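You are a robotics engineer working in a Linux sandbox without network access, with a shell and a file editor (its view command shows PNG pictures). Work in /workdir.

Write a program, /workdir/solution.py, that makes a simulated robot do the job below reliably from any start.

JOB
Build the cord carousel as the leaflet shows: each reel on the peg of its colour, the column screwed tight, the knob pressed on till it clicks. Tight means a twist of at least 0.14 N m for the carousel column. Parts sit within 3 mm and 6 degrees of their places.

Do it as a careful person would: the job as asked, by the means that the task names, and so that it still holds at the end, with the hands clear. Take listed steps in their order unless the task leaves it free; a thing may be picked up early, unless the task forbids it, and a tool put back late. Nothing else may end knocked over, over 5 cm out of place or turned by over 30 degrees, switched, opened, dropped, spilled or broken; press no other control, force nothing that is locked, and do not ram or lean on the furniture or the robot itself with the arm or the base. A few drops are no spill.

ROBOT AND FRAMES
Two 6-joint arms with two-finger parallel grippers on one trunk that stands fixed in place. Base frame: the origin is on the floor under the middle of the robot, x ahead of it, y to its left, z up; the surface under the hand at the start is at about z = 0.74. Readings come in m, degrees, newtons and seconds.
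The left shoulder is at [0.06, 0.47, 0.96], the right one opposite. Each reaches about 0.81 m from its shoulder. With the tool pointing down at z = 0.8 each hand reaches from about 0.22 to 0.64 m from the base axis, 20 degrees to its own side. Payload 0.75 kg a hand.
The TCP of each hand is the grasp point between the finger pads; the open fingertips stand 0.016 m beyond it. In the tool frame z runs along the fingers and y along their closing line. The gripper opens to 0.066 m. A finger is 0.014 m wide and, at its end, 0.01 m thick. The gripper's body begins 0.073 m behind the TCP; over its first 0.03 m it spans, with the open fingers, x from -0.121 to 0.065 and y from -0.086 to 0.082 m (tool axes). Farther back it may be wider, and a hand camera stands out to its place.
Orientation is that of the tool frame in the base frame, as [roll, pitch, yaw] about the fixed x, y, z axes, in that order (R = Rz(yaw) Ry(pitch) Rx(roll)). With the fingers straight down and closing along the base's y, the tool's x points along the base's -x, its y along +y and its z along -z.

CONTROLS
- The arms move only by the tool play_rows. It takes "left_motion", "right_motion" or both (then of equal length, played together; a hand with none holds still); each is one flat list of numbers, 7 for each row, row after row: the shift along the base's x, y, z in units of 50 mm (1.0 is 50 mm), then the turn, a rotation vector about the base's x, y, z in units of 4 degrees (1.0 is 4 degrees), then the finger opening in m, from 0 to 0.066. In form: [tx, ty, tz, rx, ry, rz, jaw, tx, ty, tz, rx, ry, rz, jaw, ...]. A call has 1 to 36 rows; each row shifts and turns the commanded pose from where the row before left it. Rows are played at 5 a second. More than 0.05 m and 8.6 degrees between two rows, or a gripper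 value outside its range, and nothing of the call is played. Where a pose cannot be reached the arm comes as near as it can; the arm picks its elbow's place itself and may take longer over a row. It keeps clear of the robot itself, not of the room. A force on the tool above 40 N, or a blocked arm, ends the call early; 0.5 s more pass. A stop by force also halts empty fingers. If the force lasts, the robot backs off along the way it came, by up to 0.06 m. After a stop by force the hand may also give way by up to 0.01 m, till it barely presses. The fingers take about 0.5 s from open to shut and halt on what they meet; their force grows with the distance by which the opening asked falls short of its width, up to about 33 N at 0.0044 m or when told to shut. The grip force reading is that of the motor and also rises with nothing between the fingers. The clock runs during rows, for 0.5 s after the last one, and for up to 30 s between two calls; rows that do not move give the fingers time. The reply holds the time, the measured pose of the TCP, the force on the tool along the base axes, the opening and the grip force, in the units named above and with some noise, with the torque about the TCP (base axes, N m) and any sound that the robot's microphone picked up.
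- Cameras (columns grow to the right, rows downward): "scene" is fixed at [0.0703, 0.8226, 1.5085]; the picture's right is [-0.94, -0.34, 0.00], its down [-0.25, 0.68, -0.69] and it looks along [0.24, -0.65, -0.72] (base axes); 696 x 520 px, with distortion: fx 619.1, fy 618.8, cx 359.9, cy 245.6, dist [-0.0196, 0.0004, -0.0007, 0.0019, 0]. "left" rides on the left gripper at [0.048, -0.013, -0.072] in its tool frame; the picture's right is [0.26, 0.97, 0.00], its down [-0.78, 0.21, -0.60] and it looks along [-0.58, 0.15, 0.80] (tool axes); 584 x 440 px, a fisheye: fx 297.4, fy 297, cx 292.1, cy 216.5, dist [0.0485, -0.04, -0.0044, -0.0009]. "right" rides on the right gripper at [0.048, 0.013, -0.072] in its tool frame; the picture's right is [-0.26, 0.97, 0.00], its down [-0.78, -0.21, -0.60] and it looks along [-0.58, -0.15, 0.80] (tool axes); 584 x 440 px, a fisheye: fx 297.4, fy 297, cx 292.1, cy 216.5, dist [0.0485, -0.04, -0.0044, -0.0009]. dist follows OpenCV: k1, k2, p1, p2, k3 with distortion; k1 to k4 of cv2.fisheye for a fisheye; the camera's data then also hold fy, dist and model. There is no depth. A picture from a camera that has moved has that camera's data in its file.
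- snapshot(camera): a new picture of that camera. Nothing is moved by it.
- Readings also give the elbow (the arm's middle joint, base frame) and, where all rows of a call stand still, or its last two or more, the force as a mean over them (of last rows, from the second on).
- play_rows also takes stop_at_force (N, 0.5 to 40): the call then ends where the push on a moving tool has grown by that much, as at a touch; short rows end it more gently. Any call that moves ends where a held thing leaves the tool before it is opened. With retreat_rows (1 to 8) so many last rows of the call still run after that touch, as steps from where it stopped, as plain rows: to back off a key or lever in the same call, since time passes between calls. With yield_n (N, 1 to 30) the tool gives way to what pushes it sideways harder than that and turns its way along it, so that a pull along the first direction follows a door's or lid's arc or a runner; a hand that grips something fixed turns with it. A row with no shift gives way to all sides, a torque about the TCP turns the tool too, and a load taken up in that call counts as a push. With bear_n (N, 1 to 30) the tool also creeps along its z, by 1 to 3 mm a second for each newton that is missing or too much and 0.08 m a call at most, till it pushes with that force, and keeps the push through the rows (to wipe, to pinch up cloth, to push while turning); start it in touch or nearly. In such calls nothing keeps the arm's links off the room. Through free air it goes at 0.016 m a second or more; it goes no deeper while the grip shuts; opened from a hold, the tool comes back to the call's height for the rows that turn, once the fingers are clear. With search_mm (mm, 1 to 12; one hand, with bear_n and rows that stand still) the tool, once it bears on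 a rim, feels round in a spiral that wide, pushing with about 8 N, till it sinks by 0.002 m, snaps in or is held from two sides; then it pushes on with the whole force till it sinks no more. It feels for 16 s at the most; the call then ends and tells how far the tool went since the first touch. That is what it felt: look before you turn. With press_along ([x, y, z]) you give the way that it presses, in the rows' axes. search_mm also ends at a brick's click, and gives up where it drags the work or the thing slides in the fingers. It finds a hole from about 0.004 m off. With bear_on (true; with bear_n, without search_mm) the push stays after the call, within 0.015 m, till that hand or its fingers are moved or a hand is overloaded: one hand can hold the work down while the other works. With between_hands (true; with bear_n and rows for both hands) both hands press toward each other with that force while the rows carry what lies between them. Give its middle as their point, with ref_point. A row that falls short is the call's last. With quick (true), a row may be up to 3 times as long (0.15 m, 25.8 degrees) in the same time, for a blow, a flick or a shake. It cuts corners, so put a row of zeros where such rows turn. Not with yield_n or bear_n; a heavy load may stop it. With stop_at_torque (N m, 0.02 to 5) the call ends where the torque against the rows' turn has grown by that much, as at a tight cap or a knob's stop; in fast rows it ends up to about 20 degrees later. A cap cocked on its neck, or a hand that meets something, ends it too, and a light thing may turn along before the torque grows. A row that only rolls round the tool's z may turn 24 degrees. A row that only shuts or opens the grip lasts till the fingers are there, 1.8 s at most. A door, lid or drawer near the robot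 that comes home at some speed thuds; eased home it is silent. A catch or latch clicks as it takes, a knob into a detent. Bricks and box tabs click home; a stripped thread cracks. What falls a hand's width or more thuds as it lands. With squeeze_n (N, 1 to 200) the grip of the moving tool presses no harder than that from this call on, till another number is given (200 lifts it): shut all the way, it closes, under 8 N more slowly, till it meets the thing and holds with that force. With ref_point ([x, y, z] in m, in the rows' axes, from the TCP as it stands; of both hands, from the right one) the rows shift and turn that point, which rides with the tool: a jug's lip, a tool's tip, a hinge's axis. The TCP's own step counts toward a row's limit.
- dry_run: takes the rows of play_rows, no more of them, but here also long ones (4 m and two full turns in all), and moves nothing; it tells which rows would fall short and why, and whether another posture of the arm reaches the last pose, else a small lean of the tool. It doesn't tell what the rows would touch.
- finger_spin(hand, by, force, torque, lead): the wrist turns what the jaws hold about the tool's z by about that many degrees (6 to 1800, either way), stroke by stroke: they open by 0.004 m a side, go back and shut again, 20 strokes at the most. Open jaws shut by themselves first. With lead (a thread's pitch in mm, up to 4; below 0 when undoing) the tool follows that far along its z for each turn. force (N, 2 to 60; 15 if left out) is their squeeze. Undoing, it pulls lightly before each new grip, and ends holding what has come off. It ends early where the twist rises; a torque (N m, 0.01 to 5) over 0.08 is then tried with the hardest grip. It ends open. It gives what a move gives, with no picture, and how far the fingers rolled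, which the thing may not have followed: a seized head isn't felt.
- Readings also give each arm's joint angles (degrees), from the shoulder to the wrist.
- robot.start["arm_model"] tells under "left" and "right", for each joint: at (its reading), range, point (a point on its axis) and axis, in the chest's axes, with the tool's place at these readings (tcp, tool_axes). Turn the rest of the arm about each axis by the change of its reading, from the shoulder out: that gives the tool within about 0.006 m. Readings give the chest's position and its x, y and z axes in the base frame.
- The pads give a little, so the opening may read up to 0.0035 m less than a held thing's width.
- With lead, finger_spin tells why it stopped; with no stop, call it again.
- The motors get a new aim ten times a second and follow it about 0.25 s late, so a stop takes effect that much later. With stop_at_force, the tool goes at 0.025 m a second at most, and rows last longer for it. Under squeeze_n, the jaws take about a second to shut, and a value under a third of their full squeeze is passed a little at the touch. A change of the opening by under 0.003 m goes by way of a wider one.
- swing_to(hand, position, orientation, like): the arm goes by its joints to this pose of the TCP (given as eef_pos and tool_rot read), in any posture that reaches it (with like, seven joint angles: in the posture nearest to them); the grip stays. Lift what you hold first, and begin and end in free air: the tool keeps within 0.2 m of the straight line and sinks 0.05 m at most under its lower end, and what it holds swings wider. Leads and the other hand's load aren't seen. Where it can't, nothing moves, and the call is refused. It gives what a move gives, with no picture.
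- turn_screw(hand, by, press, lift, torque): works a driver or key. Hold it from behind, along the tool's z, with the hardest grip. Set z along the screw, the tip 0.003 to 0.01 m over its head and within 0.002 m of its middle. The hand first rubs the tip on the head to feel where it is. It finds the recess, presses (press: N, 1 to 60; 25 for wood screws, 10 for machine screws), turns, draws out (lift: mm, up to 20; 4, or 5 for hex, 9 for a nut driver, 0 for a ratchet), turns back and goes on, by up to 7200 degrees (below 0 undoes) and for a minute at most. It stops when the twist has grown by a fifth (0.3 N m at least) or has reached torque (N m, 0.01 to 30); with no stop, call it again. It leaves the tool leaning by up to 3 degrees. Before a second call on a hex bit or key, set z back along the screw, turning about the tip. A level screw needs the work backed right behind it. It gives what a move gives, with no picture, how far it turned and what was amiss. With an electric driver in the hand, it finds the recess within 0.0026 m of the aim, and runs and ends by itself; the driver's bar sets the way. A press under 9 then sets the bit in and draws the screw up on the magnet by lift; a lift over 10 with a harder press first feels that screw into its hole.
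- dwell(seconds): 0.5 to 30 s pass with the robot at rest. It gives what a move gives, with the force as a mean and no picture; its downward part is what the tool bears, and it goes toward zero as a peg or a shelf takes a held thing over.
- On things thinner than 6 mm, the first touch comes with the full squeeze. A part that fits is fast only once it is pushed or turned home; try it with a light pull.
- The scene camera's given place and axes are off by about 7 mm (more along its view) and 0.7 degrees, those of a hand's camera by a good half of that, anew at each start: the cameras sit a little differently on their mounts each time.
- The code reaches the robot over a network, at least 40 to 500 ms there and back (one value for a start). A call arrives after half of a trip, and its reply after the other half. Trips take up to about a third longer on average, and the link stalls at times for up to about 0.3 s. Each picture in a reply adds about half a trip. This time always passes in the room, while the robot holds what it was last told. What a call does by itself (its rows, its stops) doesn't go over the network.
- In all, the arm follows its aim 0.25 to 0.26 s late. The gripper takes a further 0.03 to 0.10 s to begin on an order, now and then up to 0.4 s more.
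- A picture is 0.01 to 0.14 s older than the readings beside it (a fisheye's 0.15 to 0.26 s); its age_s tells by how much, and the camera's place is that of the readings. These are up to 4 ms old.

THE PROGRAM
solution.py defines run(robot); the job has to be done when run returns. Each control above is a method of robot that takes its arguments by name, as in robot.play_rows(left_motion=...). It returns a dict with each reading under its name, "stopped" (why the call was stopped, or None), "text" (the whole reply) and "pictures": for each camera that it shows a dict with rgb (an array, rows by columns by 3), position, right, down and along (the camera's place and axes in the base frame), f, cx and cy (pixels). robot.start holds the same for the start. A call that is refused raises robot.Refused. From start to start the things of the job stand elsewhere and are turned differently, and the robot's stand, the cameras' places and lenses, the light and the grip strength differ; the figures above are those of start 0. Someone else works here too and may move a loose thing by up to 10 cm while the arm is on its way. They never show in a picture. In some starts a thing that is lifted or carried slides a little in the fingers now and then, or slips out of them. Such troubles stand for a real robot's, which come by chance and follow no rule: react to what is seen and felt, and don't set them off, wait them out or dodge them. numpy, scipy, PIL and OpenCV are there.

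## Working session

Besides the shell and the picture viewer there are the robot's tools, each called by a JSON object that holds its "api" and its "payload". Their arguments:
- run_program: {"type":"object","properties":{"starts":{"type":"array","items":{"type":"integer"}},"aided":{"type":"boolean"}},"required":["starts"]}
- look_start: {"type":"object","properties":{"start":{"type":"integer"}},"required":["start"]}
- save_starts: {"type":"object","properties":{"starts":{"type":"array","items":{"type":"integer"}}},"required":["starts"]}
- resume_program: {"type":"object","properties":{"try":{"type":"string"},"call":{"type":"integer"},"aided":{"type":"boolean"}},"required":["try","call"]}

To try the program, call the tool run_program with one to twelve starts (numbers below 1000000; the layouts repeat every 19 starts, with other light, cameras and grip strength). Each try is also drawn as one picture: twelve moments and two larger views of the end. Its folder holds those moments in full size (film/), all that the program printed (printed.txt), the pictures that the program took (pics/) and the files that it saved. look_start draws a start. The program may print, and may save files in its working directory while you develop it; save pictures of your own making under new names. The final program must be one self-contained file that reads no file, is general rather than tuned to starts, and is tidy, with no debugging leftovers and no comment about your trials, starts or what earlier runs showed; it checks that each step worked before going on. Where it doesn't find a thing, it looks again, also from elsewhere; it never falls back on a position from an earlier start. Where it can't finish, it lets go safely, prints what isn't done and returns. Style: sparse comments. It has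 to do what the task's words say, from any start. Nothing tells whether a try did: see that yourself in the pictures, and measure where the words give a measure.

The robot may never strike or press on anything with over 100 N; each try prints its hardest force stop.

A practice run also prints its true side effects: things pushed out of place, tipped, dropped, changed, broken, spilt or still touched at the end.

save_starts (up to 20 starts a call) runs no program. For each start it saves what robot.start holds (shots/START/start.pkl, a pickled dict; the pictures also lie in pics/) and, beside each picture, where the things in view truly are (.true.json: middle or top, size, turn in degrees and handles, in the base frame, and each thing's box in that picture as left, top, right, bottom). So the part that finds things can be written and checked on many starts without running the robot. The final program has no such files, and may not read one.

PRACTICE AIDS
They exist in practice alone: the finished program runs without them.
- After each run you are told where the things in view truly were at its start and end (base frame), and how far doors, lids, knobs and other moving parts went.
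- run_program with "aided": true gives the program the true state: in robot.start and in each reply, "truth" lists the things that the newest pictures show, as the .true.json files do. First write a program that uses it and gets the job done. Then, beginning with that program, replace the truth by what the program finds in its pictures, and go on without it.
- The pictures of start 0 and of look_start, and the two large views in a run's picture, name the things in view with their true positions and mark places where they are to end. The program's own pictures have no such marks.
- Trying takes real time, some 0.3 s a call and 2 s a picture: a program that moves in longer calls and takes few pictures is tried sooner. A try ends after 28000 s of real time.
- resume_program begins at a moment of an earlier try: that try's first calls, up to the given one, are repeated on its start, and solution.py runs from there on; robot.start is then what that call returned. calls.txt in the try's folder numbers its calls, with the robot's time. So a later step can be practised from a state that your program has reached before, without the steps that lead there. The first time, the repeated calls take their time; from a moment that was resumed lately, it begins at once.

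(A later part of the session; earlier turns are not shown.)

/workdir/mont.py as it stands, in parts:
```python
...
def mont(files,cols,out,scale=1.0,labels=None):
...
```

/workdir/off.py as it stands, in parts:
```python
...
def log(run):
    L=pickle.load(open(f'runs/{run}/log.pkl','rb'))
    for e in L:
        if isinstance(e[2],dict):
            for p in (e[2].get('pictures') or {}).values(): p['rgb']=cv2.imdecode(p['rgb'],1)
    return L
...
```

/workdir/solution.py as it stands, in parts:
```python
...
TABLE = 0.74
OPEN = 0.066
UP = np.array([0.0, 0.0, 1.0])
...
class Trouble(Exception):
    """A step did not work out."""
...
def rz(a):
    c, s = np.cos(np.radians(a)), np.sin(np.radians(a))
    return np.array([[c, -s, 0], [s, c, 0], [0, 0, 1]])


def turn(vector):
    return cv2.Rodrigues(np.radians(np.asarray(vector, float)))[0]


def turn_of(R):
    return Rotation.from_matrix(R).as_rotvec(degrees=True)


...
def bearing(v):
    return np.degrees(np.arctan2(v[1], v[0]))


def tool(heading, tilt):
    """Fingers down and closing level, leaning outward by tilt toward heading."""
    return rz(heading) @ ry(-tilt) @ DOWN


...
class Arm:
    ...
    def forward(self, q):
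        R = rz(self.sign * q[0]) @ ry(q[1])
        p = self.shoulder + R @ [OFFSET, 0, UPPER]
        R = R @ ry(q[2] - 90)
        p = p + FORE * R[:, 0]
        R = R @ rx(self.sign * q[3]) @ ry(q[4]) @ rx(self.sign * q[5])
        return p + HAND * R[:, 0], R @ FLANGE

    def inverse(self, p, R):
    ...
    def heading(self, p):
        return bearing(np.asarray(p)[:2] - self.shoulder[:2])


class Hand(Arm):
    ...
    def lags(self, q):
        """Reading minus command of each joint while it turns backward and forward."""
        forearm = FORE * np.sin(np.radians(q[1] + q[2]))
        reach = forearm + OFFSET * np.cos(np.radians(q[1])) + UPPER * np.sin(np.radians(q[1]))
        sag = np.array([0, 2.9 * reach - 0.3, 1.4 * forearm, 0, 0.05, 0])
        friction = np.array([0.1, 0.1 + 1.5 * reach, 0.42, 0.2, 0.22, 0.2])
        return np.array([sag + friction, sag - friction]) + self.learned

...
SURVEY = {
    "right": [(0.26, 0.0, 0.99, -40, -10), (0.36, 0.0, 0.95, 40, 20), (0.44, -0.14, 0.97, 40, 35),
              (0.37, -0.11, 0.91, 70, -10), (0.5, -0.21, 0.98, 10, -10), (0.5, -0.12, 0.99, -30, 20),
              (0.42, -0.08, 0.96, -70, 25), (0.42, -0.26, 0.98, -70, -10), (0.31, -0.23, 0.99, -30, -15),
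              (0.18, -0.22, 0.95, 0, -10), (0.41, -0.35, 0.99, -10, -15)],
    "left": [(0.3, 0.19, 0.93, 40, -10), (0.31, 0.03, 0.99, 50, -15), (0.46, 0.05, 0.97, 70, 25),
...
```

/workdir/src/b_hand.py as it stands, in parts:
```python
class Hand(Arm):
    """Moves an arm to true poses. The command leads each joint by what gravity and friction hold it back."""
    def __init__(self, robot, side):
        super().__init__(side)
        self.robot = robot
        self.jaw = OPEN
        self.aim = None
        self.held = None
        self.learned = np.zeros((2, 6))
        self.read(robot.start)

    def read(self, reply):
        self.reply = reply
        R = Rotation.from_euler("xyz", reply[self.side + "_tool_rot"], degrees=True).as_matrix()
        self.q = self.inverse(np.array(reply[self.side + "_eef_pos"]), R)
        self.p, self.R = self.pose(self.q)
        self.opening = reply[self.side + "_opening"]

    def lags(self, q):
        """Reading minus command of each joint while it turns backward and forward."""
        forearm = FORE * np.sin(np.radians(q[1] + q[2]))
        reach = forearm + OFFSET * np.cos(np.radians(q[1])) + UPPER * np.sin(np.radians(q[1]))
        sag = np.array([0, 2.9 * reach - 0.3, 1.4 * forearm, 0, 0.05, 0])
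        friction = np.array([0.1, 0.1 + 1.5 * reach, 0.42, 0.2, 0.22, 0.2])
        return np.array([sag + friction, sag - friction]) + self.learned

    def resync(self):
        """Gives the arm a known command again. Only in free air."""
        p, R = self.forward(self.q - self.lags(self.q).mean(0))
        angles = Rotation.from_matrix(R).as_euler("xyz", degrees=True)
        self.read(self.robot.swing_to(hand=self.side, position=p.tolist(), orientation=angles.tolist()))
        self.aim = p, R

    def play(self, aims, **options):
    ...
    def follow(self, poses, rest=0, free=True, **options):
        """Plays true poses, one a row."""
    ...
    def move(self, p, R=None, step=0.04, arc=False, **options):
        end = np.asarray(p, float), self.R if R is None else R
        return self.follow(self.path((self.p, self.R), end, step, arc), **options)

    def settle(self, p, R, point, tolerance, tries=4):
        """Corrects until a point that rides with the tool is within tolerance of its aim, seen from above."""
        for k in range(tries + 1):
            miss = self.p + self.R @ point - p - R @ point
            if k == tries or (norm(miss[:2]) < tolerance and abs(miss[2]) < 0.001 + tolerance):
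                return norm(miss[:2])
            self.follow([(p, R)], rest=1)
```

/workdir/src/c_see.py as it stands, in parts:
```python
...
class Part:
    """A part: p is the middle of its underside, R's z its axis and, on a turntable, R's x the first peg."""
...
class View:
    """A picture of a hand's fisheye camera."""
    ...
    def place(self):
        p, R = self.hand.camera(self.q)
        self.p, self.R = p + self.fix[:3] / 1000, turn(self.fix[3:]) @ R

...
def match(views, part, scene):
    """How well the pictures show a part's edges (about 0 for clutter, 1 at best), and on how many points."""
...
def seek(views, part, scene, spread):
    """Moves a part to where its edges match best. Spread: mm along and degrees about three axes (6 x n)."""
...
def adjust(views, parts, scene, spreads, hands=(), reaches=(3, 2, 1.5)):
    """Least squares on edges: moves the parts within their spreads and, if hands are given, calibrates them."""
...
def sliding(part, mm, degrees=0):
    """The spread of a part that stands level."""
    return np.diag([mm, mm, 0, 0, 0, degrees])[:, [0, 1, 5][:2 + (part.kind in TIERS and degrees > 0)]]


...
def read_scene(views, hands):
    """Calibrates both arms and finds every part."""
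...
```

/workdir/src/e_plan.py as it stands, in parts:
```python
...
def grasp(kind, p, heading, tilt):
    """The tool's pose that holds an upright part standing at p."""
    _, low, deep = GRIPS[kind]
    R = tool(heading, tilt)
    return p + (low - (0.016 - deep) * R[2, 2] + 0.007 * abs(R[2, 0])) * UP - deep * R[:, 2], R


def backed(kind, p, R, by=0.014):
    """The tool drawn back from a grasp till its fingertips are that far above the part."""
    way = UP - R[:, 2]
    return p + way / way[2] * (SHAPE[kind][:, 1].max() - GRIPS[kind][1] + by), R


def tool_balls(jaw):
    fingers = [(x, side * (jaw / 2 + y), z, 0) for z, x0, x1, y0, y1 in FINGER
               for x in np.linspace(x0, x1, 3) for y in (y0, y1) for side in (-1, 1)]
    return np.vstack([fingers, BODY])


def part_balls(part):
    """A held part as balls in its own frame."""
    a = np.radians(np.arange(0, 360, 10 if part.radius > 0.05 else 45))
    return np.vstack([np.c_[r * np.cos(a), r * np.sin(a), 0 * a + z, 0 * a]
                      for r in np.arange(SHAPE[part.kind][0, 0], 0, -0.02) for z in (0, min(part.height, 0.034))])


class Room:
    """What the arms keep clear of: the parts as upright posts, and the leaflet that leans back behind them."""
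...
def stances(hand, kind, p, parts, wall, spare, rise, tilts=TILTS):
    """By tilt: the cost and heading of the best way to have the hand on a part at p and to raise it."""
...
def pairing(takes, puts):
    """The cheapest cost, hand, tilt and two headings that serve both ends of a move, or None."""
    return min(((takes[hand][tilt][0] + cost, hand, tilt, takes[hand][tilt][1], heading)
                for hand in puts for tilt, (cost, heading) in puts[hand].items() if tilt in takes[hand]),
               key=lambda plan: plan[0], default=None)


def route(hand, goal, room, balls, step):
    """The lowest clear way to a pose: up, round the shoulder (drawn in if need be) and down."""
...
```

```bash
cd /workdir && python - <<'EOF'
s=open('src/b_hand.py').read()
s=s.replace('''        self.opening = reply[self.side + "_opening"]
''','''        self.opening = reply[self.side + "_opening"]
        if self.held:
            self.held.p, self.held.R = self.p + self.R @ self.hold[0], self.R @ self.hold[1]

    def take(self, part):
        """From now on the part rides with the tool."""
        self.held, self.hold = part, (self.R.T @ (part.p - self.p), self.R.T @ part.R)

    def grip(self, jaw):
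        self.jaw = min(jaw, OPEN)
        self.play([self.aim] * 3)

    def carrying(self, at, R):
        """The pose near R in which the held part stands upright at a place."""
        R = turn(np.degrees(np.cross(R @ self.hold[1][:, 2], UP))) @ R
        return at - R @ self.hold[0], R
''')
s=s.replace("        self.held = None\n","        self.held = self.hold = None\n")
open('src/b_hand.py','w').write(s)
EOF
cat > src/f_job.py <<'EOF'


# ---------------------------------------------------------------- the job

# Over the table: where a part's underside meets the shaft, and where it comes to sit.
SEATS = {"ring": (0.0693, 0.022), "large": (0.0693, 0.032), "column": (0.0693, 0.056), "small": (0.1495, 0.112),
         "knob": (0.1495, 0.1365)}


def in_hand(hand, part, scale):
    """The spread of a part between the fingers."""
    x, y, z = hand.R.T
    lever = (part.p - hand.p) * 1000
    shifts = [np.r_[way, 0, 0, 0] for way in (x, 0.4 * y, z)]
    turns = [1.5 * y, 0.5 * np.cross(y, part.R[:, 2])] + [part.R[:, 2]] * (part.kind in TIERS)
    return scale * np.array(shifts + [np.r_[np.radians(np.cross(way, lever)), way] for way in turns]).T


class Job:
    def __init__(self, robot):
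        self.robot = robot
        self.hands = [Hand(robot, "left"), Hand(robot, "right")]
        self.parts, self.wall, self.active = [], 1.0, None

    def the(self, kind, colour=None):
        return next(part for part in self.parts if (part.kind, part.colour) == (kind, colour))

    def others(self, part):
        return [other for other in self.parts if other is not part]

    def look(self, hand):
        return View(hand, self.robot.snapshot(camera=hand.side)["pictures"][hand.side])

    def park(self, hand):
        p = np.array([0.3, -0.5 * hand.sign, 1.0])
        self.active = hand
        self.travel(hand, (p, tool(hand.heading(p), 0)), 0)
        self.active = None

    def travel(self, hand, goal, rest=2):
        if self.active not in (None, hand):
            self.park(self.active)
        self.active, balls = hand, tool_balls(max(hand.jaw, hand.opening))
        if hand.held:
            load = part_balls(hand.held)
            balls = np.vstack([balls, np.c_[hand.hold[0] + load[:, :3] @ hand.hold[1].T, load[:, 3]]])
        room = Room(self.others(hand.held), self.wall)
        if not hand.follow(route(hand, goal, room, balls, 0.03 if hand.held else 0.04), rest=rest):
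            raise Trouble("the arm was stopped: " + str(hand.reply["stopped"]))

    def survey(self):
        for hand in self.hands:
            hand.resync()
        self.park(self.hands[0])
        views = []
        for hand in self.hands[::-1]:
            for *p, beyond, tilt in SURVEY[hand.side]:
                hand.move(p, tool(hand.heading(p) + beyond, tilt), arc=True, rest=2)
                views.append(self.look(hand))
            self.park(hand)
        self.parts = read_scene(views, self.hands)
        self.wall = max(part.p[0] + part.radius for part in self.parts) + 0.025
        note("survey", self)

    def sight(self, view, part, mm, degrees):
        """Fits a standing part to a picture and tells how well it matches."""
        was = part.p, part.R
        seek([view], part, self.parts, sliding(part, mm, degrees))
        adjust([view], [part], self.parts, [sliding(part, mm, degrees)])
        merit = match([view], part, self.parts)
        note("sight", self, view, part, was, merit)
        return merit[0]

    def inspect(self, view, hand):
        part = hand.held
        was = part.p, part.R
        seek([view], part, self.parts, in_hand(hand, part, 1.5))
        adjust([view], [part], self.parts, [in_hand(hand, part, 1)])
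        merit = match([view], part, self.parts)
        note("inspect", self, view, part, was, merit)
        hand.take(part)

    def pick(self, hand, part, heading, tilt):
        hand.jaw = min(GRIPS[part.kind][0] + WIDE, OPEN)
        self.travel(hand, backed(part.kind, *grasp(part.kind, part.p, heading, tilt)))
        if self.sight(self.look(hand), part, 2, 2) < 0.3:
            raise Trouble(f"the {part} is gone")
        hand.move(*grasp(part.kind, part.p, heading, tilt), step=0.02, rest=2)
        if self.sight(self.look(hand), part, 1, 1) < 0.3:
            raise Trouble(f"the {part} is gone")
        note("grasp", hand, (hand.p - grasp(part.kind, part.p, heading, tilt)[0]) * 1000)
        hand.grip(0)
        note("shut", hand, hand.opening * 1000)
        hand.take(part)
        hand.move(hand.p + 0.03 * UP, step=0.015, rest=2)
        self.inspect(self.look(hand), hand)

    def seat(self, part):
        """What a part is fitted to, where it comes to sit and how far above that it enters."""
        if part.kind == "reel":
            base = self.the("large" if part.colour in TIERS["large"] else "small")
            return base, base.peg(base.pegs.index(part.colour)) + PLATE * UP, SHAPE["peg"][-1, 1] - PLATE
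        base = self.the("column" if part.kind in ("small", "knob") else "foot")
        entry, height = SEATS[part.kind]
        return base, np.r_[base.p[:2], TABLE + height], entry - height

    def plan(self, part):
        _, at, depth = self.seat(part)
        tilts = (0,) if part.kind == "column" else TILTS
        return pairing({hand: stances(hand, part.kind, part.p, self.parts, self.wall, WIDE, 0.05, tilts) for hand in self.hands},
                       {hand: stances(hand, part.kind, at, self.others(part), self.wall, LOOSE, depth + 0.02, tilts)
                        for hand in self.hands})

    def insert(self, hand, part, R):
        base, at, depth = self.seat(part)
        self.travel(hand, hand.carrying(at + (depth + 0.025) * UP + 0.03 * R[:, 1] * hand.sign, R))
        view = self.look(hand)
        self.inspect(view, hand)
        self.sight(view, base, 2, 3)
        base, at, depth = self.seat(part)
        hand.move(*hand.carrying(at + (depth + 0.02) * UP, R), step=0.02)
        note("over", hand, (part.p - at - depth * UP) * 1000)
        hand.move(*hand.carrying(at + (depth + 0.005) * UP, R), step=0.008, rest=1)
        note("over", hand, (part.p - at - depth * UP) * 1000)
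        hand.settle(*hand.carrying(at + (depth + 0.004) * UP, R), hand.hold[0], 0.0007)
        note("settled", hand, (part.p - at - depth * UP) * 1000)
        view = self.look(hand)
        self.inspect(view, hand)
        for z in (depth - 0.007, -0.002):
            hand.move(*hand.carrying(at + z * UP, R), step=0.008, free=False, rest=1)
            note("down", hand, (part.p - at) * 1000, round(z * 1000), hand.reply["stopped"], hand.reply[hand.side + "_wrist_force"])
            if part.p[2] - at[2] - z > 0.005 and part.kind != "column":
                raise Trouble("stuck")

    def release(self, hand, part):
        base, at, depth = self.seat(part)
        hand.held = None
        hand.grip(GRIPS[part.kind][0] + LOOSE)
        part.p, part.R, part.fitted = at, rz(bearing(part.R[:, 0])), True
        if part.kind == "reel":
            base.loaded.add(base.pegs.index(part.colour))
            self.parts.remove(part)
        hand.move(*backed(part.kind, hand.p, hand.R), step=0.015, rest=2)
        self.sight(self.look(hand), base if part.kind == "reel" else part, 1, 2)

    def fit(self, part):
        plan = self.plan(part)
        note("plan", str(part), plan and (round(plan[0], 1), plan[1].side, plan[2], round(plan[3]), round(plan[4])))
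        if plan:
            _, hand, tilt, here, there = plan
            self.pick(hand, part, here, tilt)
            self.insert(hand, part, tool(there, tilt))
            return hand
EOF
cat > dev.py <<'EOF'

import pickle, time, traceback
np.set_printoptions(precision=1,suppress=True,linewidth=200)
LOG=[]; OUT=open('notes.txt','w'); CALLS=[0,0.0,0]
class Spy:
    def __init__(s,r): s.r=r; s.start=r.start; s.Refused=r.Refused; LOG.append(('start',{},r.start))
    def __getattr__(s,n):
        def f(**k):
            x=getattr(s.r,n)(**k); LOG.append((n,k,x)); CALLS[0]+=1; CALLS[1]=x.get('t',CALLS[1])
            if n=='snapshot':
                CALLS[2]+=1
                LOG[-1]=(n,k,dict(x,pictures={c:{**p,'rgb':cv2.imencode('.png',p['rgb'])[1]} for c,p in x['pictures'].items()}))
            elif n!='dry_run':
                t=x['text']; w=[l for l in t.split('\n') if any(a in l.lower() for a in ('sound','heard','click','thud','crack','out of reach'))]
                if x['stopped'] or w: note('!',n,x['stopped'],' | '.join(w)[:250])
            return x
        return f
def state(job): return dict(parts=[(p.kind,p.p,p.R,p.colour,list(p.pegs),set(p.loaded),p.fitted) for p in job.parts],errors=[h.errors for h in job.hands],table=[h.table_colour for h in job.hands],wall=job.wall)
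def note(what,*a):
    if what=='survey': LOG.append(('state',state(a[0]),None)); a=[' '.join(f'{p.colour or p.kind}:{p.p[0]*1000:.0f},{p.p[1]*1000:.0f}' for p in a[0].parts)]
    elif a and isinstance(a[0],Job):
        job,view,part,was,*rest=a; LOG.append(('fit',dict(state(job),what=what,index=job.parts.index(part),was=was,pic=CALLS[2]),None))
        R=view.hand.R if what=='inspect' else np.eye(3)
        a=[f'p{CALLS[2]}',part,R.T@(part.p-was[0])*1000,R.T@turn_of(part.R@was[1].T),*[tuple(round(float(x),2) for x in r) if isinstance(r,tuple) else r for r in rest]]
    print(CALLS[0],round(CALLS[1]),what,*[x.side if isinstance(x,Hand) else round(float(x),2) if isinstance(x,float) else x for x in a],file=OUT,flush=True)
def dump():
    e=LOG[0]; LOG[0]=(e[0],e[1],dict(e[2],pictures={c:{**p,'rgb':cv2.imencode('.png',p['rgb'])[1]} for c,p in (e[2].get('pictures') or {}).items()}))
    pickle.dump(LOG,open('log.pkl','wb'))
EOF
cat > x2.py <<'EOF'
def run(robot):
    robot=Spy(robot); job=Job(robot)
    try:
        job.survey()
        for kind,colour in [('ring',None),('large',None)]+[('reel',c) for c in TIERS['large']]:
            part=job.the(kind,colour); hand=job.fit(part)
            if hand: job.release(hand,part)
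        part=job.the('column'); hand=job.fit(part)
        for k in range(3):
            r=robot.finger_spin(hand=hand.side,by=1440,force=15,torque=0.18,lead=1.25); hand.read(r); note('spin',r['text'])
            job.look(hand)
            break
    except Exception: print(traceback.format_exc()[-600:])
    finally: dump()
EOF
cat src/*.py dev.py x2.py > solution.py; python -c "import solution"; rm -f notes.txt
```

```text
(no output)
```

{"api": "run_program", "payload": {"starts": [0], "aided": true}}

```text
start 0: the program ran to its end; ended at 477 s after 199 calls; force stops 0; side effects: none; picture: runs/008_start0/film.png
truly, at the start (base frame, m): carousel foot middle [0.386, 0.118, 0.775], turned -91.0 degrees; thrust ring middle [0.475, 0.237, 0.745], turned -86.0 degrees; large turntable middle [0.496, 0.386, 0.757], turned -86.0 degrees; satin cord reel middle [0.257, -0.069, 0.763], turned -79.0 degrees; satin cord reel middle [0.278, 0.247, 0.763], turned -69.0 degrees; satin cord reel middle [0.241, 0.457, 0.763], turned 102.0 degrees; satin cord reel middle [0.314, -0.225, 0.763], turned -141.0 degrees; satin cord reel middle [0.345, 0.37, 0.763], turned 70.0 degrees; small turntable middle [0.486, -0.126, 0.757], turned -5.0 degrees; satin cord reel middle [0.26, 0.082, 0.763], turned -88.0 degrees; satin cord reel middle [0.41, 0.541, 0.763], turned 147.0 degrees; satin cord reel middle [0.261, 0.161, 0.763], turned 89.0 degrees; satin cord reel middle [0.261, 0.327, 0.763], turned 13.0 degrees; satin cord reel middle [0.341, -0.077, 0.763], turned 74.0 degrees; carousel column middle [0.553, 0.215, 0.787], turned -92.0 degrees; carousel knob middle [0.594, 0.096, 0.761], turned -56.0 degrees
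truly, at the end (base frame, m): carousel foot middle [0.386, 0.118, 0.775], turned -91.0 degrees; large turntable middle [0.385, 0.118, 0.789], turned -124.0 degrees; satin cord reel middle [0.333, 0.153, 0.803], turned -60.0 degrees; satin cord reel middle [0.336, 0.078, 0.803], turned -78.0 degrees; satin cord reel middle [0.407, 0.059, 0.803], turned 55.0 degrees; satin cord reel middle [0.449, 0.121, 0.803], turned -93.0 degrees; satin cord reel middle [0.403, 0.178, 0.803], turned 60.0 degrees; small turntable middle [0.486, -0.126, 0.757], turned -5.0 degrees; satin cord reel middle [0.26, 0.082, 0.763], turned -88.0 degrees; satin cord reel middle [0.41, 0.541, 0.763], turned 147.0 degrees; satin cord reel middle [0.261, 0.161, 0.763], turned 89.0 degrees; satin cord reel middle [0.261, 0.327, 0.763], turned 13.0 degrees; satin cord reel middle [0.341, -0.077, 0.763], turned 74.0 degrees; carousel column middle [0.386, 0.118, 0.848], turned -118.0 degrees; carousel knob middle [0.594, 0.096, 0.761], turned -56.0 degrees; carousel leaflet middle [0.757, 0.099, 0.873], turned -90.0 degrees
```

```bash
cd /workdir && cat runs/008_start0/notes.txt
```

```text
49 102 survey yellow:237,458 red:256,-69 pink:313,-225 orange:275,248 green:257,83 purple:257,328 white:341,371 blue:258,162 teal:405,543 black:339,-76 foot:384,119 small:485,-125 large:492,388 ring:472,239 column:550,217 knob:593,98
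49 102 plan ring (0.0, 'left', 0, -29, -47)
51 138 sight p23 ring [-0.2  0.1  0. ] [0. 0. 0.] (0.83, 132.0)
53 140 sight p24 ring [0.2 0.  0. ] [0. 0. 0.] (0.78, 158.0)
53 140 grasp left [-0.9  0.1 -0.4]
54 143 shut left 34.9
56 145 inspect p25 ring [-1.4  0.3 -0.1] [-0.  -0.4 -0. ] (0.74, 122.0)
58 149 inspect p26 ring [ 0.  -0.  -0.2] [0.1 0.2 0. ] (0.79, 124.0)
58 149 sight p26 foot [0.6 0.1 0. ] [0. 0. 0.] (0.66, 140.0)
59 152 over left [ 2.2 -0.1 21.6]
60 154 over left [1.4 0.2 5.8]
61 155 settled left [0.2 0.2 4.5]
62 155 inspect p27 ring [0.1 0.  0.4] [-0.  -0.3 -0. ] (0.81, 124.0)
63 157 down left [-0.7  0.7 39.2] 40 None [-3.6, 5.0, 3.0]
64 160 down left [-0.8 -0.5  0.3] -2 None [-0.8, 1.6, 11.2]
67 163 sight p28 ring [-0.6 -0.4  0. ] [0. 0. 0.] (0.76, 114.0)
67 163 plan large turntable (0.0, 'left', 0, -11, -47)
69 170 sight p29 large turntable [-0.2  0.2  0. ] [0. 0. 0.] (0.81, 408.0)
71 173 sight p30 large turntable [-0.4 -0.   0. ] [ 0.   0.  -0.1] (0.76, 436.0)
71 173 grasp left [ 0.7 -1.1 -0.6]
72 176 shut left 26.4
74 178 inspect p31 large turntable [-0.9 -1.3 -0.5] [-0.  -0.1 -0.4] (0.72, 369.0)
76 185 inspect p32 large turntable [0.2 0.3 0.5] [-0. -0. -0.] (0.7, 370.0)
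76 185 sight p32 foot [0. 0. 0.] [0. 0. 0.] (0.0, 0.0)
77 187 over left [ 0.9  0.9 19.6]
78 189 over left [0.7 0.4 5.6]
81 193 settled left [-0.1 -0.3  4.7]
82 193 inspect p33 large turntable [-0.  -0.2 -0.3] [-0.1  0.  -0. ] (0.7, 369.0)
83 196 down left [ 0.2 -0.6 29.9] 30 None [1.5, -1.1, 2.1]
84 198 down left [-0.7 -0.3  0.8] -2 None [-1.8, 0.6, 8.9]
87 202 sight p34 large turntable [-0.4 -0.2  0. ] [0.  0.  0.4] (0.75, 376.0)
87 202 plan red reel (0.3, 'left', 8, -70, -50)
89 207 sight p35 red reel [0.2 0.1 0. ] [0. 0. 0.] (0.77, 188.0)
91 210 sight p36 red reel [ 0. -1.  0.] [0. 0. 0.] (0.59, 243.0)
91 210 grasp left [-1.3  0.9 -0.6]
92 213 shut left 47.9
94 215 inspect p37 red reel [-2.1  0.2  0.1] [-0.2 -2.3  0. ] (0.74, 190.0)
96 220 inspect p38 red reel [ 0.  -0.1  0.6] [ 0.   0.2 -0. ] (0.77, 192.0)
96 220 sight p38 large turntable [-0.   0.1  0. ] [ 0.  0. -0.] (0.79, 203.0)
97 222 over left [ 1.1 -0.5 19.9]
98 224 over left [0.  0.2 4.5]
98 224 settled left [0.  0.2 4.5]
99 224 inspect p39 red reel [-0.1  0.3 -0.3] [-0.3 -0.1  0. ] (0.74, 191.0)
100 226 down left [ 0.4  0.1 19.7] 19 None [0.6, -1.8, 4.0]
101 228 down left [ 0.8 -0.4 -0.2] -2 None [1.6, -1.5, 6.3]
104 232 sight p40 large turntable [-0.4  0.2  0. ] [ 0.   0.  -0.6] (0.74, 498.0)
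104 232 plan orange reel (0.0, 'left', 0, -46, -55)
106 237 sight p41 orange reel [ 0.3 -0.5  0. ] [0. 0. 0.] (0.81, 185.0)
108 240 sight p42 orange reel [-0.1  0.5  0. ] [0. 0. 0.] (0.72, 241.0)
108 240 grasp left [ 0.6 -0.2 -0.3]
109 242 shut left 47.5
111 244 inspect p43 orange reel [-1.1  1.  -0.1] [-0.5 -1.3 -0. ] (0.75, 184.0)
113 250 inspect p44 orange reel [-0.   0.2  0.3] [-0.2  0.1 -0. ] (0.74, 186.0)
113 250 sight p44 large turntable [-0.1  0.5  0. ] [ 0.   0.  -0.3] (0.75, 427.0)
114 252 over left [ 0.5  0.6 20.3]
115 254 over left [ 0.4 -0.3  5.6]
115 254 settled left [ 0.4 -0.3  5.6]
116 254 inspect p45 orange reel [ 0.1 -0.   0.1] [-0.2  0.1 -0. ] (0.75, 187.0)
117 257 down left [-1.2  0.7 18. ] 19 None [-1.6, 1.4, 3.7]
118 259 down left [-0.5 -1.1 -0.2] -2 None [0.7, -0.6, 6.8]
121 263 sight p46 large turntable [ 0.5 -0.6  0. ] [ 0.   0.  -0.9] (0.74, 597.0)
121 263 plan yellow reel (np.float64(1.7), 'left', 0, -4, -50)
123 269 sight p47 yellow reel [0.3 0.1 0. ] [0. 0. 0.] (0.84, 184.0)
125 272 sight p48 yellow reel [ 0.1 -0.4  0. ] [0. 0. 0.] (0.67, 241.0)
125 272 grasp left [ 0.3 -0.1 -0.2]
126 275 shut left 46.9
128 276 inspect p49 yellow reel [-1.6  0.2  0.4] [-0.1 -1.  -0. ] (0.68, 182.0)
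130 284 inspect p50 yellow reel [0.4 0.2 0.1] [-0.7 -0.5 -0. ] (0.7, 185.0)
130 284 sight p50 large turntable [-0.7  0.2  0. ] [ 0.  0. -0.] (0.77, 310.0)
131 287 over left [ 0.1 -0.9 21.2]
132 289 over left [-0.9 -1.   4.1]
136 294 settled left [ 0.3 -0.3  4.2]
137 294 inspect p51 yellow reel [-0.   0.2 -0.4] [-0.3 -0.  -0. ] (0.74, 185.0)
138 297 down left [ 0.3 -0.9 19. ] 19 None [0.9, -1.9, 3.9]
139 298 down left [ 0.4 -1.  -0.4] -2 None [0.8, -1.6, 4.6]
142 302 sight p52 large turntable [0.2 0.  0. ] [ 0.   0.  -0.3] (0.8, 466.0)
142 302 plan pink reel (np.float64(12.3), 'right', 36, 8, 57)
145 314 sight p53 pink reel [-0.5  0.7  0. ] [0. 0. 0.] (0.65, 213.0)
147 317 sight p54 pink reel [0.1 0.3 0. ] [0. 0. 0.] (0.63, 297.0)
147 317 grasp right [-0.1 -1.3 -0.5]
148 319 shut right 48.2
150 321 inspect p55 pink reel [-0.9 -0.6  2.1] [-0.1  0.8  0.1] (0.74, 232.0)
152 329 inspect p56 pink reel [0.8 0.5 1.2] [-0.1 -1.6  0.1] (0.78, 228.0)
152 329 sight p56 large turntable [-0.5 -0.3  0. ] [0. 0. 0.] (0.66, 221.0)
153 331 over right [-1.7 -0.8 17.6]
154 333 over right [-0.2 -0.8  2.9]
158 338 settled right [-0.7  0.3  3.8]
159 338 inspect p57 pink reel [-0.1 -0.1 -0.3] [-0.  0.  0.] (0.75, 228.0)
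160 341 down right [ 0.2  0.6 19.1] 19 None [2.6, 2.4, 3.3]
161 343 down right [0.4 1.4 0.1] -2 None [2.0, 1.6, 3.9]
164 347 sight p58 large turntable [ 0.  -0.1  0. ] [0.  0.  0.8] (0.75, 393.0)
164 347 plan white reel (0.0, 'left', 0, -19, -29)
167 360 sight p59 white reel [ 0.1 -0.1  0. ] [0. 0. 0.] (0.77, 184.0)
169 362 sight p60 white reel [0.1 0.6 0. ] [0. 0. 0.] (0.57, 241.0)
169 362 grasp left [-0.9  0.5 -0.2]
170 365 shut left 48.4
172 367 inspect p61 white reel [-1.7  1.4  0.3] [-0.7 -0.8 -0. ] (0.56, 187.0)
174 372 inspect p62 white reel [ 0.  -0.   0.3] [0.2 0.2 0. ] (0.6, 186.0)
174 372 sight p62 large turntable [0.4 0.4 0. ] [0.  0.  0.1] (0.76, 396.0)
175 374 over left [ 2.1  0.7 21.6]
176 376 over left [ 0.4 -0.5  5.5]
176 376 settled left [ 0.4 -0.5  5.5]
177 376 inspect p63 white reel [ 2.7 -0.5 -1.1] [0.7 1.9 0. ] (0.59, 189.0)
178 379 down left [-0.1 -0.1 18.3] 19 None [0.6, -0.6, 3.2]
179 381 down left [-0.5  0.1  0.2] -2 None [-2.0, 2.9, 8.5]
182 385 sight p64 large turntable [ 0.1 -0.8  0. ] [ 0.   0.  -1.1] (0.77, 642.0)
182 385 plan column (0.0, 'left', 0, -27, -47)
184 389 sight p65 column [-0.3  0.3  0. ] [0. 0. 0.] (0.71, 129.0)
186 392 sight p66 column [-0.  -0.1  0. ] [0. 0. 0.] (0.63, 165.0)
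186 392 grasp left [0.4 0.1 0.8]
187 395 shut left 10.6
189 396 inspect p67 column [0.8 0.3 0.1] [0.2 0.3 0. ] (0.62, 118.0)
191 402 inspect p68 column [ 0.   0.3 -0.2] [-0.1 -0.1  0. ] (0.41, 119.0)
191 402 sight p68 foot [ 0.9 -0.3  0. ] [0. 0. 0.] (0.33, 18.0)
192 404 over left [-1.2  0.9 19. ]
193 406 over left [-0.1 -0.3  6. ]
194 408 settled left [ 0.1 -0.5  3.6]
195 408 inspect p69 column [0.6 0.2 0.6] [ 0.   0.1 -0. ] (0.36, 118.0)
196 410 down left [-1.7  0.5  6.2] 6 None [0.5, -0.3, 8.2]
197 412 down left [-1.   0.2  5.9] -2 None [-2.6, 2.5, 18.8]
198 476 spin t: 475.6
left_eef_pos: [0.3836, 0.1126, 0.8764]
left_tool_rot: [178.7, -1.4, -12.9]
left_wrist_force: [-3.8, 3.6, -1.2]
left_mean force: [-3.7, 3.98, -0.62]
left_ft_torque: [-0.18, -0.09, 0.08]
left_opening: 0.0655
left_grasp_force: 0.0
left_joint angles: [47.8, 29.3, 0.0, 83.5, 0.2, 65.2, -145.3]
left_elbow: [0.1938, 0.3213, 1.1928]
right_eef_pos: [0.3031, -0.4985, 1.002]
right_tool_rot: [178.5, 0.2, 172.2]
right_wrist_force: [-0.1, 0.0, 0.2]
right_mean force: [0.0, -0.04, 0.01]
right_ft_torque: [-0.01, 0.0, -0.01]
right_opening: 0.0587
right_grasp_force: 0.1
right_joint angles: [-7.9, -20.6, 0.0, 122.2, 1.6, 78.2, -0.5]
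right_elbow: [0.0093, -0.4651, 1.2642]
chest position: [0.0001, -0.0, 0.9601]
chest axes: [[1.0, 0.0, 0.0], [0.0, 1.0, 0.0], [0.0, 0.0, 1.0]]
fingers rolled: 391.0
strokes: 6
```

View /workdir/runs/008_start0/film.png

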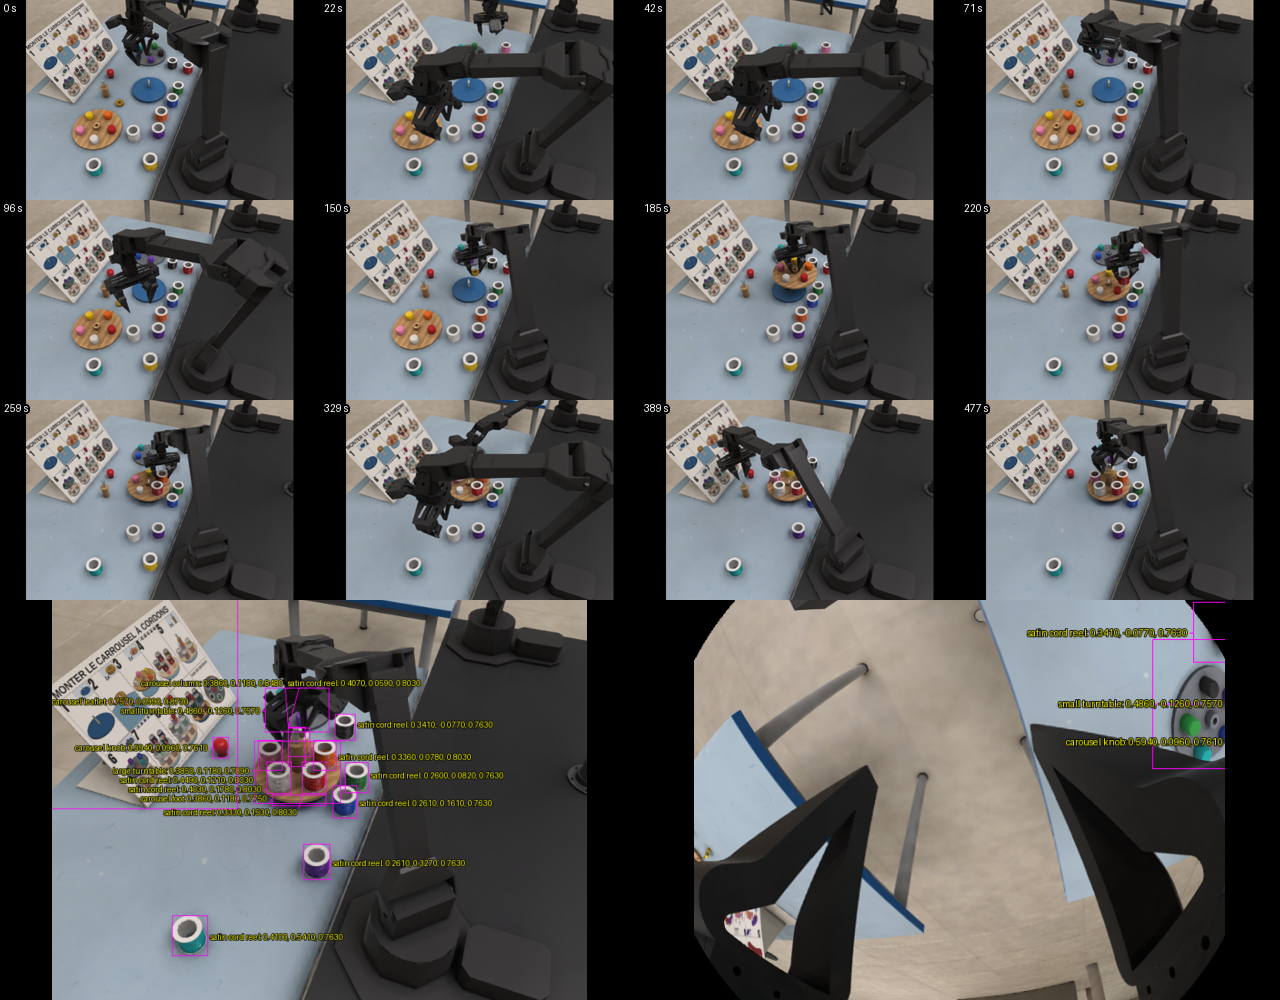

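```bash
cd /workdir && cat > t6.py <<'EOF'
from off import *
L=log('008_start0')
for n,k,r in L:
    if n=='finger_spin': print(k,{a:b for a,b in r.items() if a not in('text','pictures','truth') and not a.startswith(('right','chest'))}); print(r['text'][-200:])
r=L[-1][2]
print([t for t in r['truth'] if 'column' in t['name'] or 'foot' in t['name']])
P=[e[2]['pictures'] for e in L if e[0]=='snapshot']
mont([list(P[i].values())[0]['rgb'][:,:,::-1] for i in (66,67,68,69)],2,'v/a.png',1.3)
EOF
python t6.py; tail -5 runs/008_start0/calls.txt | cut -c1-300; cat runs/008_start0/printed.txt
```

```text
{'hand': 'left', 'by': 1440, 'force': 15, 'torque': 0.18, 'lead': 1.25} {'stopped': None, 't': 475.6, 'left_eef_pos': [0.3836, 0.1126, 0.8764], 'left_tool_rot': [178.7, -1.4, -12.9], 'left_wrist_force': [-3.8, 3.6, -1.2], 'left_mean force': [-3.7, 3.98, -0.62], 'left_ft_torque': [-0.18, -0.09, 0.08], 'left_opening': 0.0655, 'left_grasp_force': 0.0, 'left_joint angles': [47.8, 29.3, 0.0, 83.5, 0.2, 65.2, -145.3], 'left_elbow': [0.1938, 0.3213, 1.1928], 'fingers rolled': 391.0, 'strokes': 6}
, 122.2, 1.6, 78.2, -0.5]
right_elbow: [0.0093, -0.4651, 1.2642]
chest position: [0.0001, -0.0, 0.9601]
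chest axes: [[1.0, 0.0, 0.0], [0.0, 1.0, 0.0], [0.0, 0.0, 1.0]]
fingers rolled: 391.0
strokes: 6
[{'name': 'carousel foot', 'centre': [0.386, 0.118, 0.775], 'size': [0.156, 0.156, 0.069], 'yaw': -91.0, 'tilt': 0, 'foot_top_z': [0.74, 0.809]}, {'name': 'carousel column', 'centre': [0.386, 0.118, 0.848], 'size': [0.036, 0.036, 0.094], 'yaw': -118.0, 'tilt': 0, 'foot_top_z': [0.801, 0.894]}]
195 408.2 s snapshot
196 410.1 s play_rows
197 411.6 s play_rows
198 475.6 s finger_spin
199 476.2 s snapshot
```

View /workdir/v/a.png

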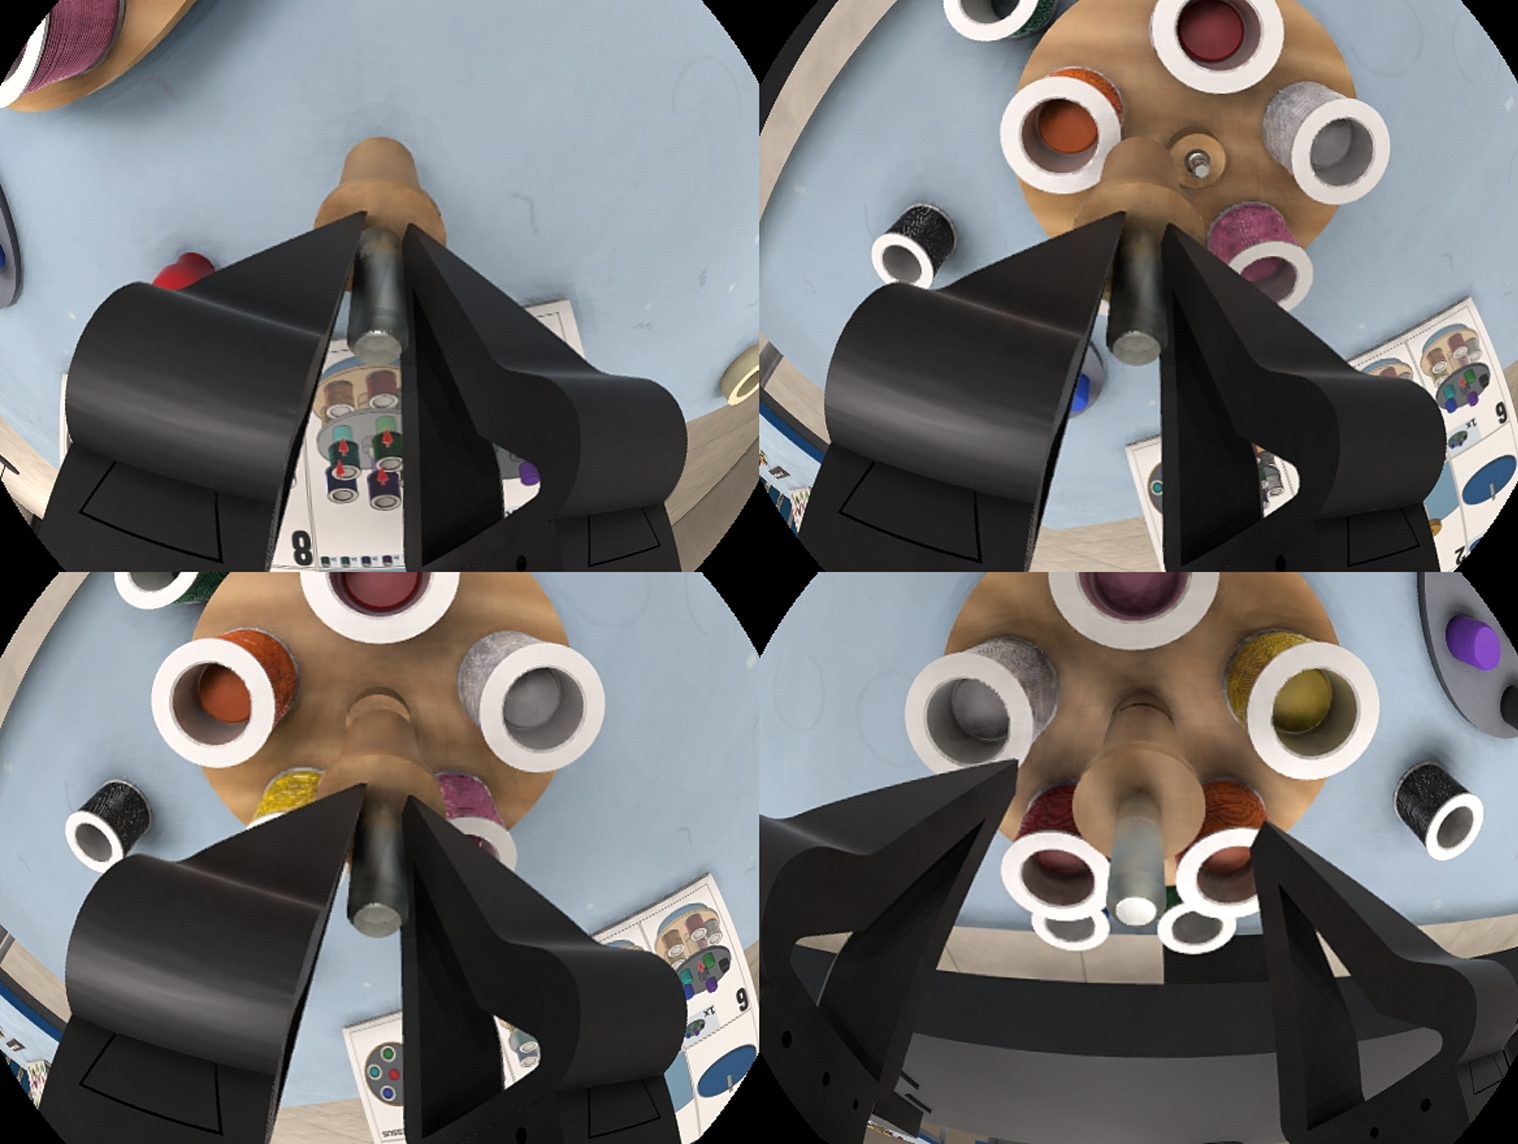

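```bash
cd /workdir && cat >> dev.py <<'EOF'
def restore(job,run):
    S=[e[1] for e in pickle.load(open(f'/workdir/runs/{run}/log.pkl','rb')) if e[0] in('fit','state')][-1]
    job.parts=[]
    for kind,p,R,colour,pegs,loaded,fitted in S['parts']:
        q=Part(kind,p,R,colour); q.pegs,q.loaded,q.fitted=pegs,loaded,fitted; job.parts.append(q)
    job.wall=S['wall']
    for h,e,t in zip(job.hands,S['errors'],S['table']): h.errors=e; h.table_colour=t; h.read(h.reply); h.aim=h.forward(h.q-h.lags(h.q).mean(0))
def brief(r,side): return {a.replace(side+'_',''):b for a,b in r.items() if a not in('text','pictures','truth') and not a.startswith(('right' if side=='left' else 'left','chest')) and 'elbow' not in a}
def extra(r): return ' | '.join(l for l in r['text'].split('\n') if not l.startswith(('left','right','chest','t:')))
def true(robot,hand,name): return [(t['centre'],t['yaw'],t['foot_top_z']) for t in robot.snapshot(camera=hand.side)['truth'] if name in t['name']]
EOF
cat > x3.py <<'EOF'
def run(robot):
    robot=Spy(robot); robot.start=dict(robot.start); job=Job(robot)
    try:
        restore(job,'008_start0'); hand=job.hands[0]; job.active=hand
        for k in range(7):
            r=robot.finger_spin(hand=hand.side,by=1440,force=15,torque=0.18,lead=1.25); hand.read(r); note('spin',extra(r),hand.q,hand.p*1000,true(robot,hand,'column'),true(robot,hand,'foot'))
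            if len(extra(r))>45: break
    except Exception: print(traceback.format_exc()[-600:])
    finally: dump()
EOF
cat src/*.py dev.py x3.py > solution.py
```

```text
(no output)
```

{"api": "resume_program", "payload": {"try": "008_start0", "call": 198, "aided": true}}

```text
start 0: the program ran to its end; ended at 565 s after 6 calls; force stops 0; side effects: cc column is still touched; picture: runs/009_start0/film.png
truly, at the start (base frame, m): carousel foot middle [0.386, 0.118, 0.775], turned -91.0 degrees; thrust ring middle [0.475, 0.237, 0.745], turned -86.0 degrees; large turntable middle [0.496, 0.386, 0.757], turned -86.0 degrees; satin cord reel middle [0.257, -0.069, 0.763], turned -79.0 degrees; satin cord reel middle [0.278, 0.247, 0.763], turned -69.0 degrees; satin cord reel middle [0.241, 0.457, 0.763], turned 102.0 degrees; satin cord reel middle [0.314, -0.225, 0.763], turned -141.0 degrees; satin cord reel middle [0.345, 0.37, 0.763], turned 70.0 degrees; small turntable middle [0.486, -0.126, 0.757], turned -5.0 degrees; satin cord reel middle [0.26, 0.082, 0.763], turned -88.0 degrees; satin cord reel middle [0.41, 0.541, 0.763], turned 147.0 degrees; satin cord reel middle [0.261, 0.161, 0.763], turned 89.0 degrees; satin cord reel middle [0.261, 0.327, 0.763], turned 13.0 degrees; satin cord reel middle [0.341, -0.077, 0.763], turned 74.0 degrees; carousel column middle [0.553, 0.215, 0.787], turned -92.0 degrees; carousel knob middle [0.594, 0.096, 0.761], turned -56.0 degrees
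truly, at the end (base frame, m): carousel foot middle [0.386, 0.118, 0.775], turned -91.0 degrees; large turntable middle [0.385, 0.118, 0.789], turned -124.0 degrees; satin cord reel middle [0.334, 0.153, 0.803], turned -60.0 degrees; satin cord reel middle [0.336, 0.079, 0.803], turned -79.0 degrees; satin cord reel middle [0.406, 0.059, 0.803], turned 54.0 degrees; satin cord reel middle [0.449, 0.12, 0.803], turned -94.0 degrees; satin cord reel middle [0.403, 0.178, 0.803], turned 60.0 degrees; small turntable middle [0.486, -0.126, 0.757], turned -5.0 degrees; satin cord reel middle [0.26, 0.082, 0.763], turned -88.0 degrees; satin cord reel middle [0.41, 0.541, 0.763], turned 147.0 degrees; satin cord reel middle [0.261, 0.161, 0.763], turned 89.0 degrees; satin cord reel middle [0.261, 0.327, 0.763], turned 13.0 degrees; satin cord reel middle [0.341, -0.077, 0.763], turned 74.0 degrees; carousel column middle [0.386, 0.118, 0.847], turned 88.0 degrees; carousel knob middle [0.594, 0.096, 0.761], turned -56.0 degrees; carousel leaflet middle [0.757, 0.099, 0.873], turned -90.0 degrees
```

```bash
cd /workdir; cat $(ls -d runs/* | tail -1)/notes.txt
```

```text
3 533 spin fingers rolled: 118.0 | strokes: 3 [  48.    31.7   83.6   -0.1   63.2 -170.8] [384.7 116.3 857.2] [([0.386, 0.118, 0.847], 89.0, [0.8, 0.894])] [([0.386, 0.118, 0.775], -91.0, [0.74, 0.809])]
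4 563 ! finger_spin the arm has no room for the strokes 
6 563 spin fingers rolled: 3.0 | strokes: 3 | stopped: the arm has no room for the strokes [  48.3   31.7   83.3   -1.1   64.  -175.2] [384.3 117.6 858.3] [([0.386, 0.118, 0.847], 88.0, [0.8, 0.894])] [([0.386, 0.118, 0.775], -91.0, [0.74, 0.809])]
```

```bash
cd /workdir && cat > x3.py <<'EOF'
def run(robot):
    robot=Spy(robot); job=Job(robot)
    try:
        restore(job,'008_start0'); hand=job.hands[0]; job.active=hand; col=job.the('column'); foot=job.the('foot')
        note('start',hand.q,hand.p*1000)
        hand.grip(.024); hand.resync(); note('resync',hand.q,hand.p*1000)
        col.p=np.r_[foot.p[:2],TABLE+.062]; col.R=np.eye(3); h0=hand.heading(col.p)
        def roll(a,b,step,**o):
            n=int(abs(b-a)/step+.999); c=hand.inverse(*hand.aim)
            return hand.play([hand.forward(c+[0,0,0,0,0,-hand.sign*(b-a)*(k+1)/n]) for k in range(n)],**o)
        tq=lambda:(hand.reply['left_ft_torque'][2],round(float(hand.q[5]-hand.inverse(*hand.aim)[5]),2),hand.reply['left_wrist_force'])
        p,R=grasp('column',col.p+.003*UP,h0+140,0); hand.move(p,R,rest=2); hand.settle(p,R,np.zeros(3),.0005)
        job.sight(job.look(hand),col,1,0); note('ready',hand.q,hand.p*1000,true(robot,hand,'column'))
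        for k in range(5):
            hand.grip(0); note('shut',hand.opening*1000,tq())
            for j in range(4): roll(0,-70,8,stop_at_torque=.08); note('roll',hand.q[5],hand.p*1000,tq())
            note('true',true(robot,hand,'column'),true(robot,hand,'foot'))
            hand.grip(.024); roll(0,280,8)
        for k in range(3):
            hand.grip(0); o=[]
            for j in range(28):
                roll(0,-10,5); o.append(tq()[:2])
                if j%7==6: note('fine',*o,true(robot,hand,'column'),true(robot,hand,'foot')); o=[]
            hand.grip(.024); roll(0,280,8)
    except Exception: print(traceback.format_exc()[-600:])
    finally: dump()
EOF
cat src/*.py dev.py x3.py > solution.py
```

```text
(no output)
```

{"api": "resume_program", "payload": {"try": "008_start0", "call": 197, "aided": true}}

```text
start 0: the program ran to its end; ended at 717 s after 171 calls; force stops 0; side effects: none; picture: runs/010_start0/film.png
truly, at the start (base frame, m): carousel foot middle [0.386, 0.118, 0.775], turned -91.0 degrees; thrust ring middle [0.475, 0.237, 0.745], turned -86.0 degrees; large turntable middle [0.496, 0.386, 0.757], turned -86.0 degrees; satin cord reel middle [0.257, -0.069, 0.763], turned -79.0 degrees; satin cord reel middle [0.278, 0.247, 0.763], turned -69.0 degrees; satin cord reel middle [0.241, 0.457, 0.763], turned 102.0 degrees; satin cord reel middle [0.314, -0.225, 0.763], turned -141.0 degrees; satin cord reel middle [0.345, 0.37, 0.763], turned 70.0 degrees; small turntable middle [0.486, -0.126, 0.757], turned -5.0 degrees; satin cord reel middle [0.26, 0.082, 0.763], turned -88.0 degrees; satin cord reel middle [0.41, 0.541, 0.763], turned 147.0 degrees; satin cord reel middle [0.261, 0.161, 0.763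], turned 89.0 degrees; satin cord reel middle [0.261, 0.327, 0.763], turned 13.0 degrees; satin cord reel middle [0.341, -0.077, 0.763], turned 74.0 degrees; carousel column middle [0.553, 0.215, 0.787], turned -92.0 degrees; carousel knob middle [0.594, 0.096, 0.761], turned -56.0 degrees
truly, at the end (base frame, m): carousel foot middle [0.384, 0.116, 0.775], turned -90.0 degrees; large turntable middle [0.384, 0.116, 0.789], turned -123.0 degrees; satin cord reel middle [0.332, 0.151, 0.803], turned -58.0 degrees; satin cord reel middle [0.336, 0.077, 0.803], turned -77.0 degrees; satin cord reel middle [0.407, 0.058, 0.803], turned 55.0 degrees; satin cord reel middle [0.447, 0.12, 0.803], turned -93.0 degrees; satin cord reel middle [0.401, 0.177, 0.803], turned 62.0 degrees; small turntable middle [0.486, -0.126, 0.757], turned -5.0 degrees; satin cord reel middle [0.26, 0.082, 0.763], turned -88.0 degrees; satin cord reel middle [0.41, 0.541, 0.763], turned 147.0 degrees; satin cord reel middle [0.261, 0.161, 0.763], turned 89.0 degrees; satin cord reel middle [0.261, 0.327, 0.763], turned 13.0 degrees; satin cord reel middle [0.341, -0.077, 0.763], turned 74.0 degrees; carousel column middle [0.384, 0.116, 0.844], turned -96.0 degrees; carousel knob middle [0.594, 0.096, 0.761], turned -56.0 degrees; carousel leaflet middle [0.757, 0.099, 0.873], turned -90.0 degrees
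```

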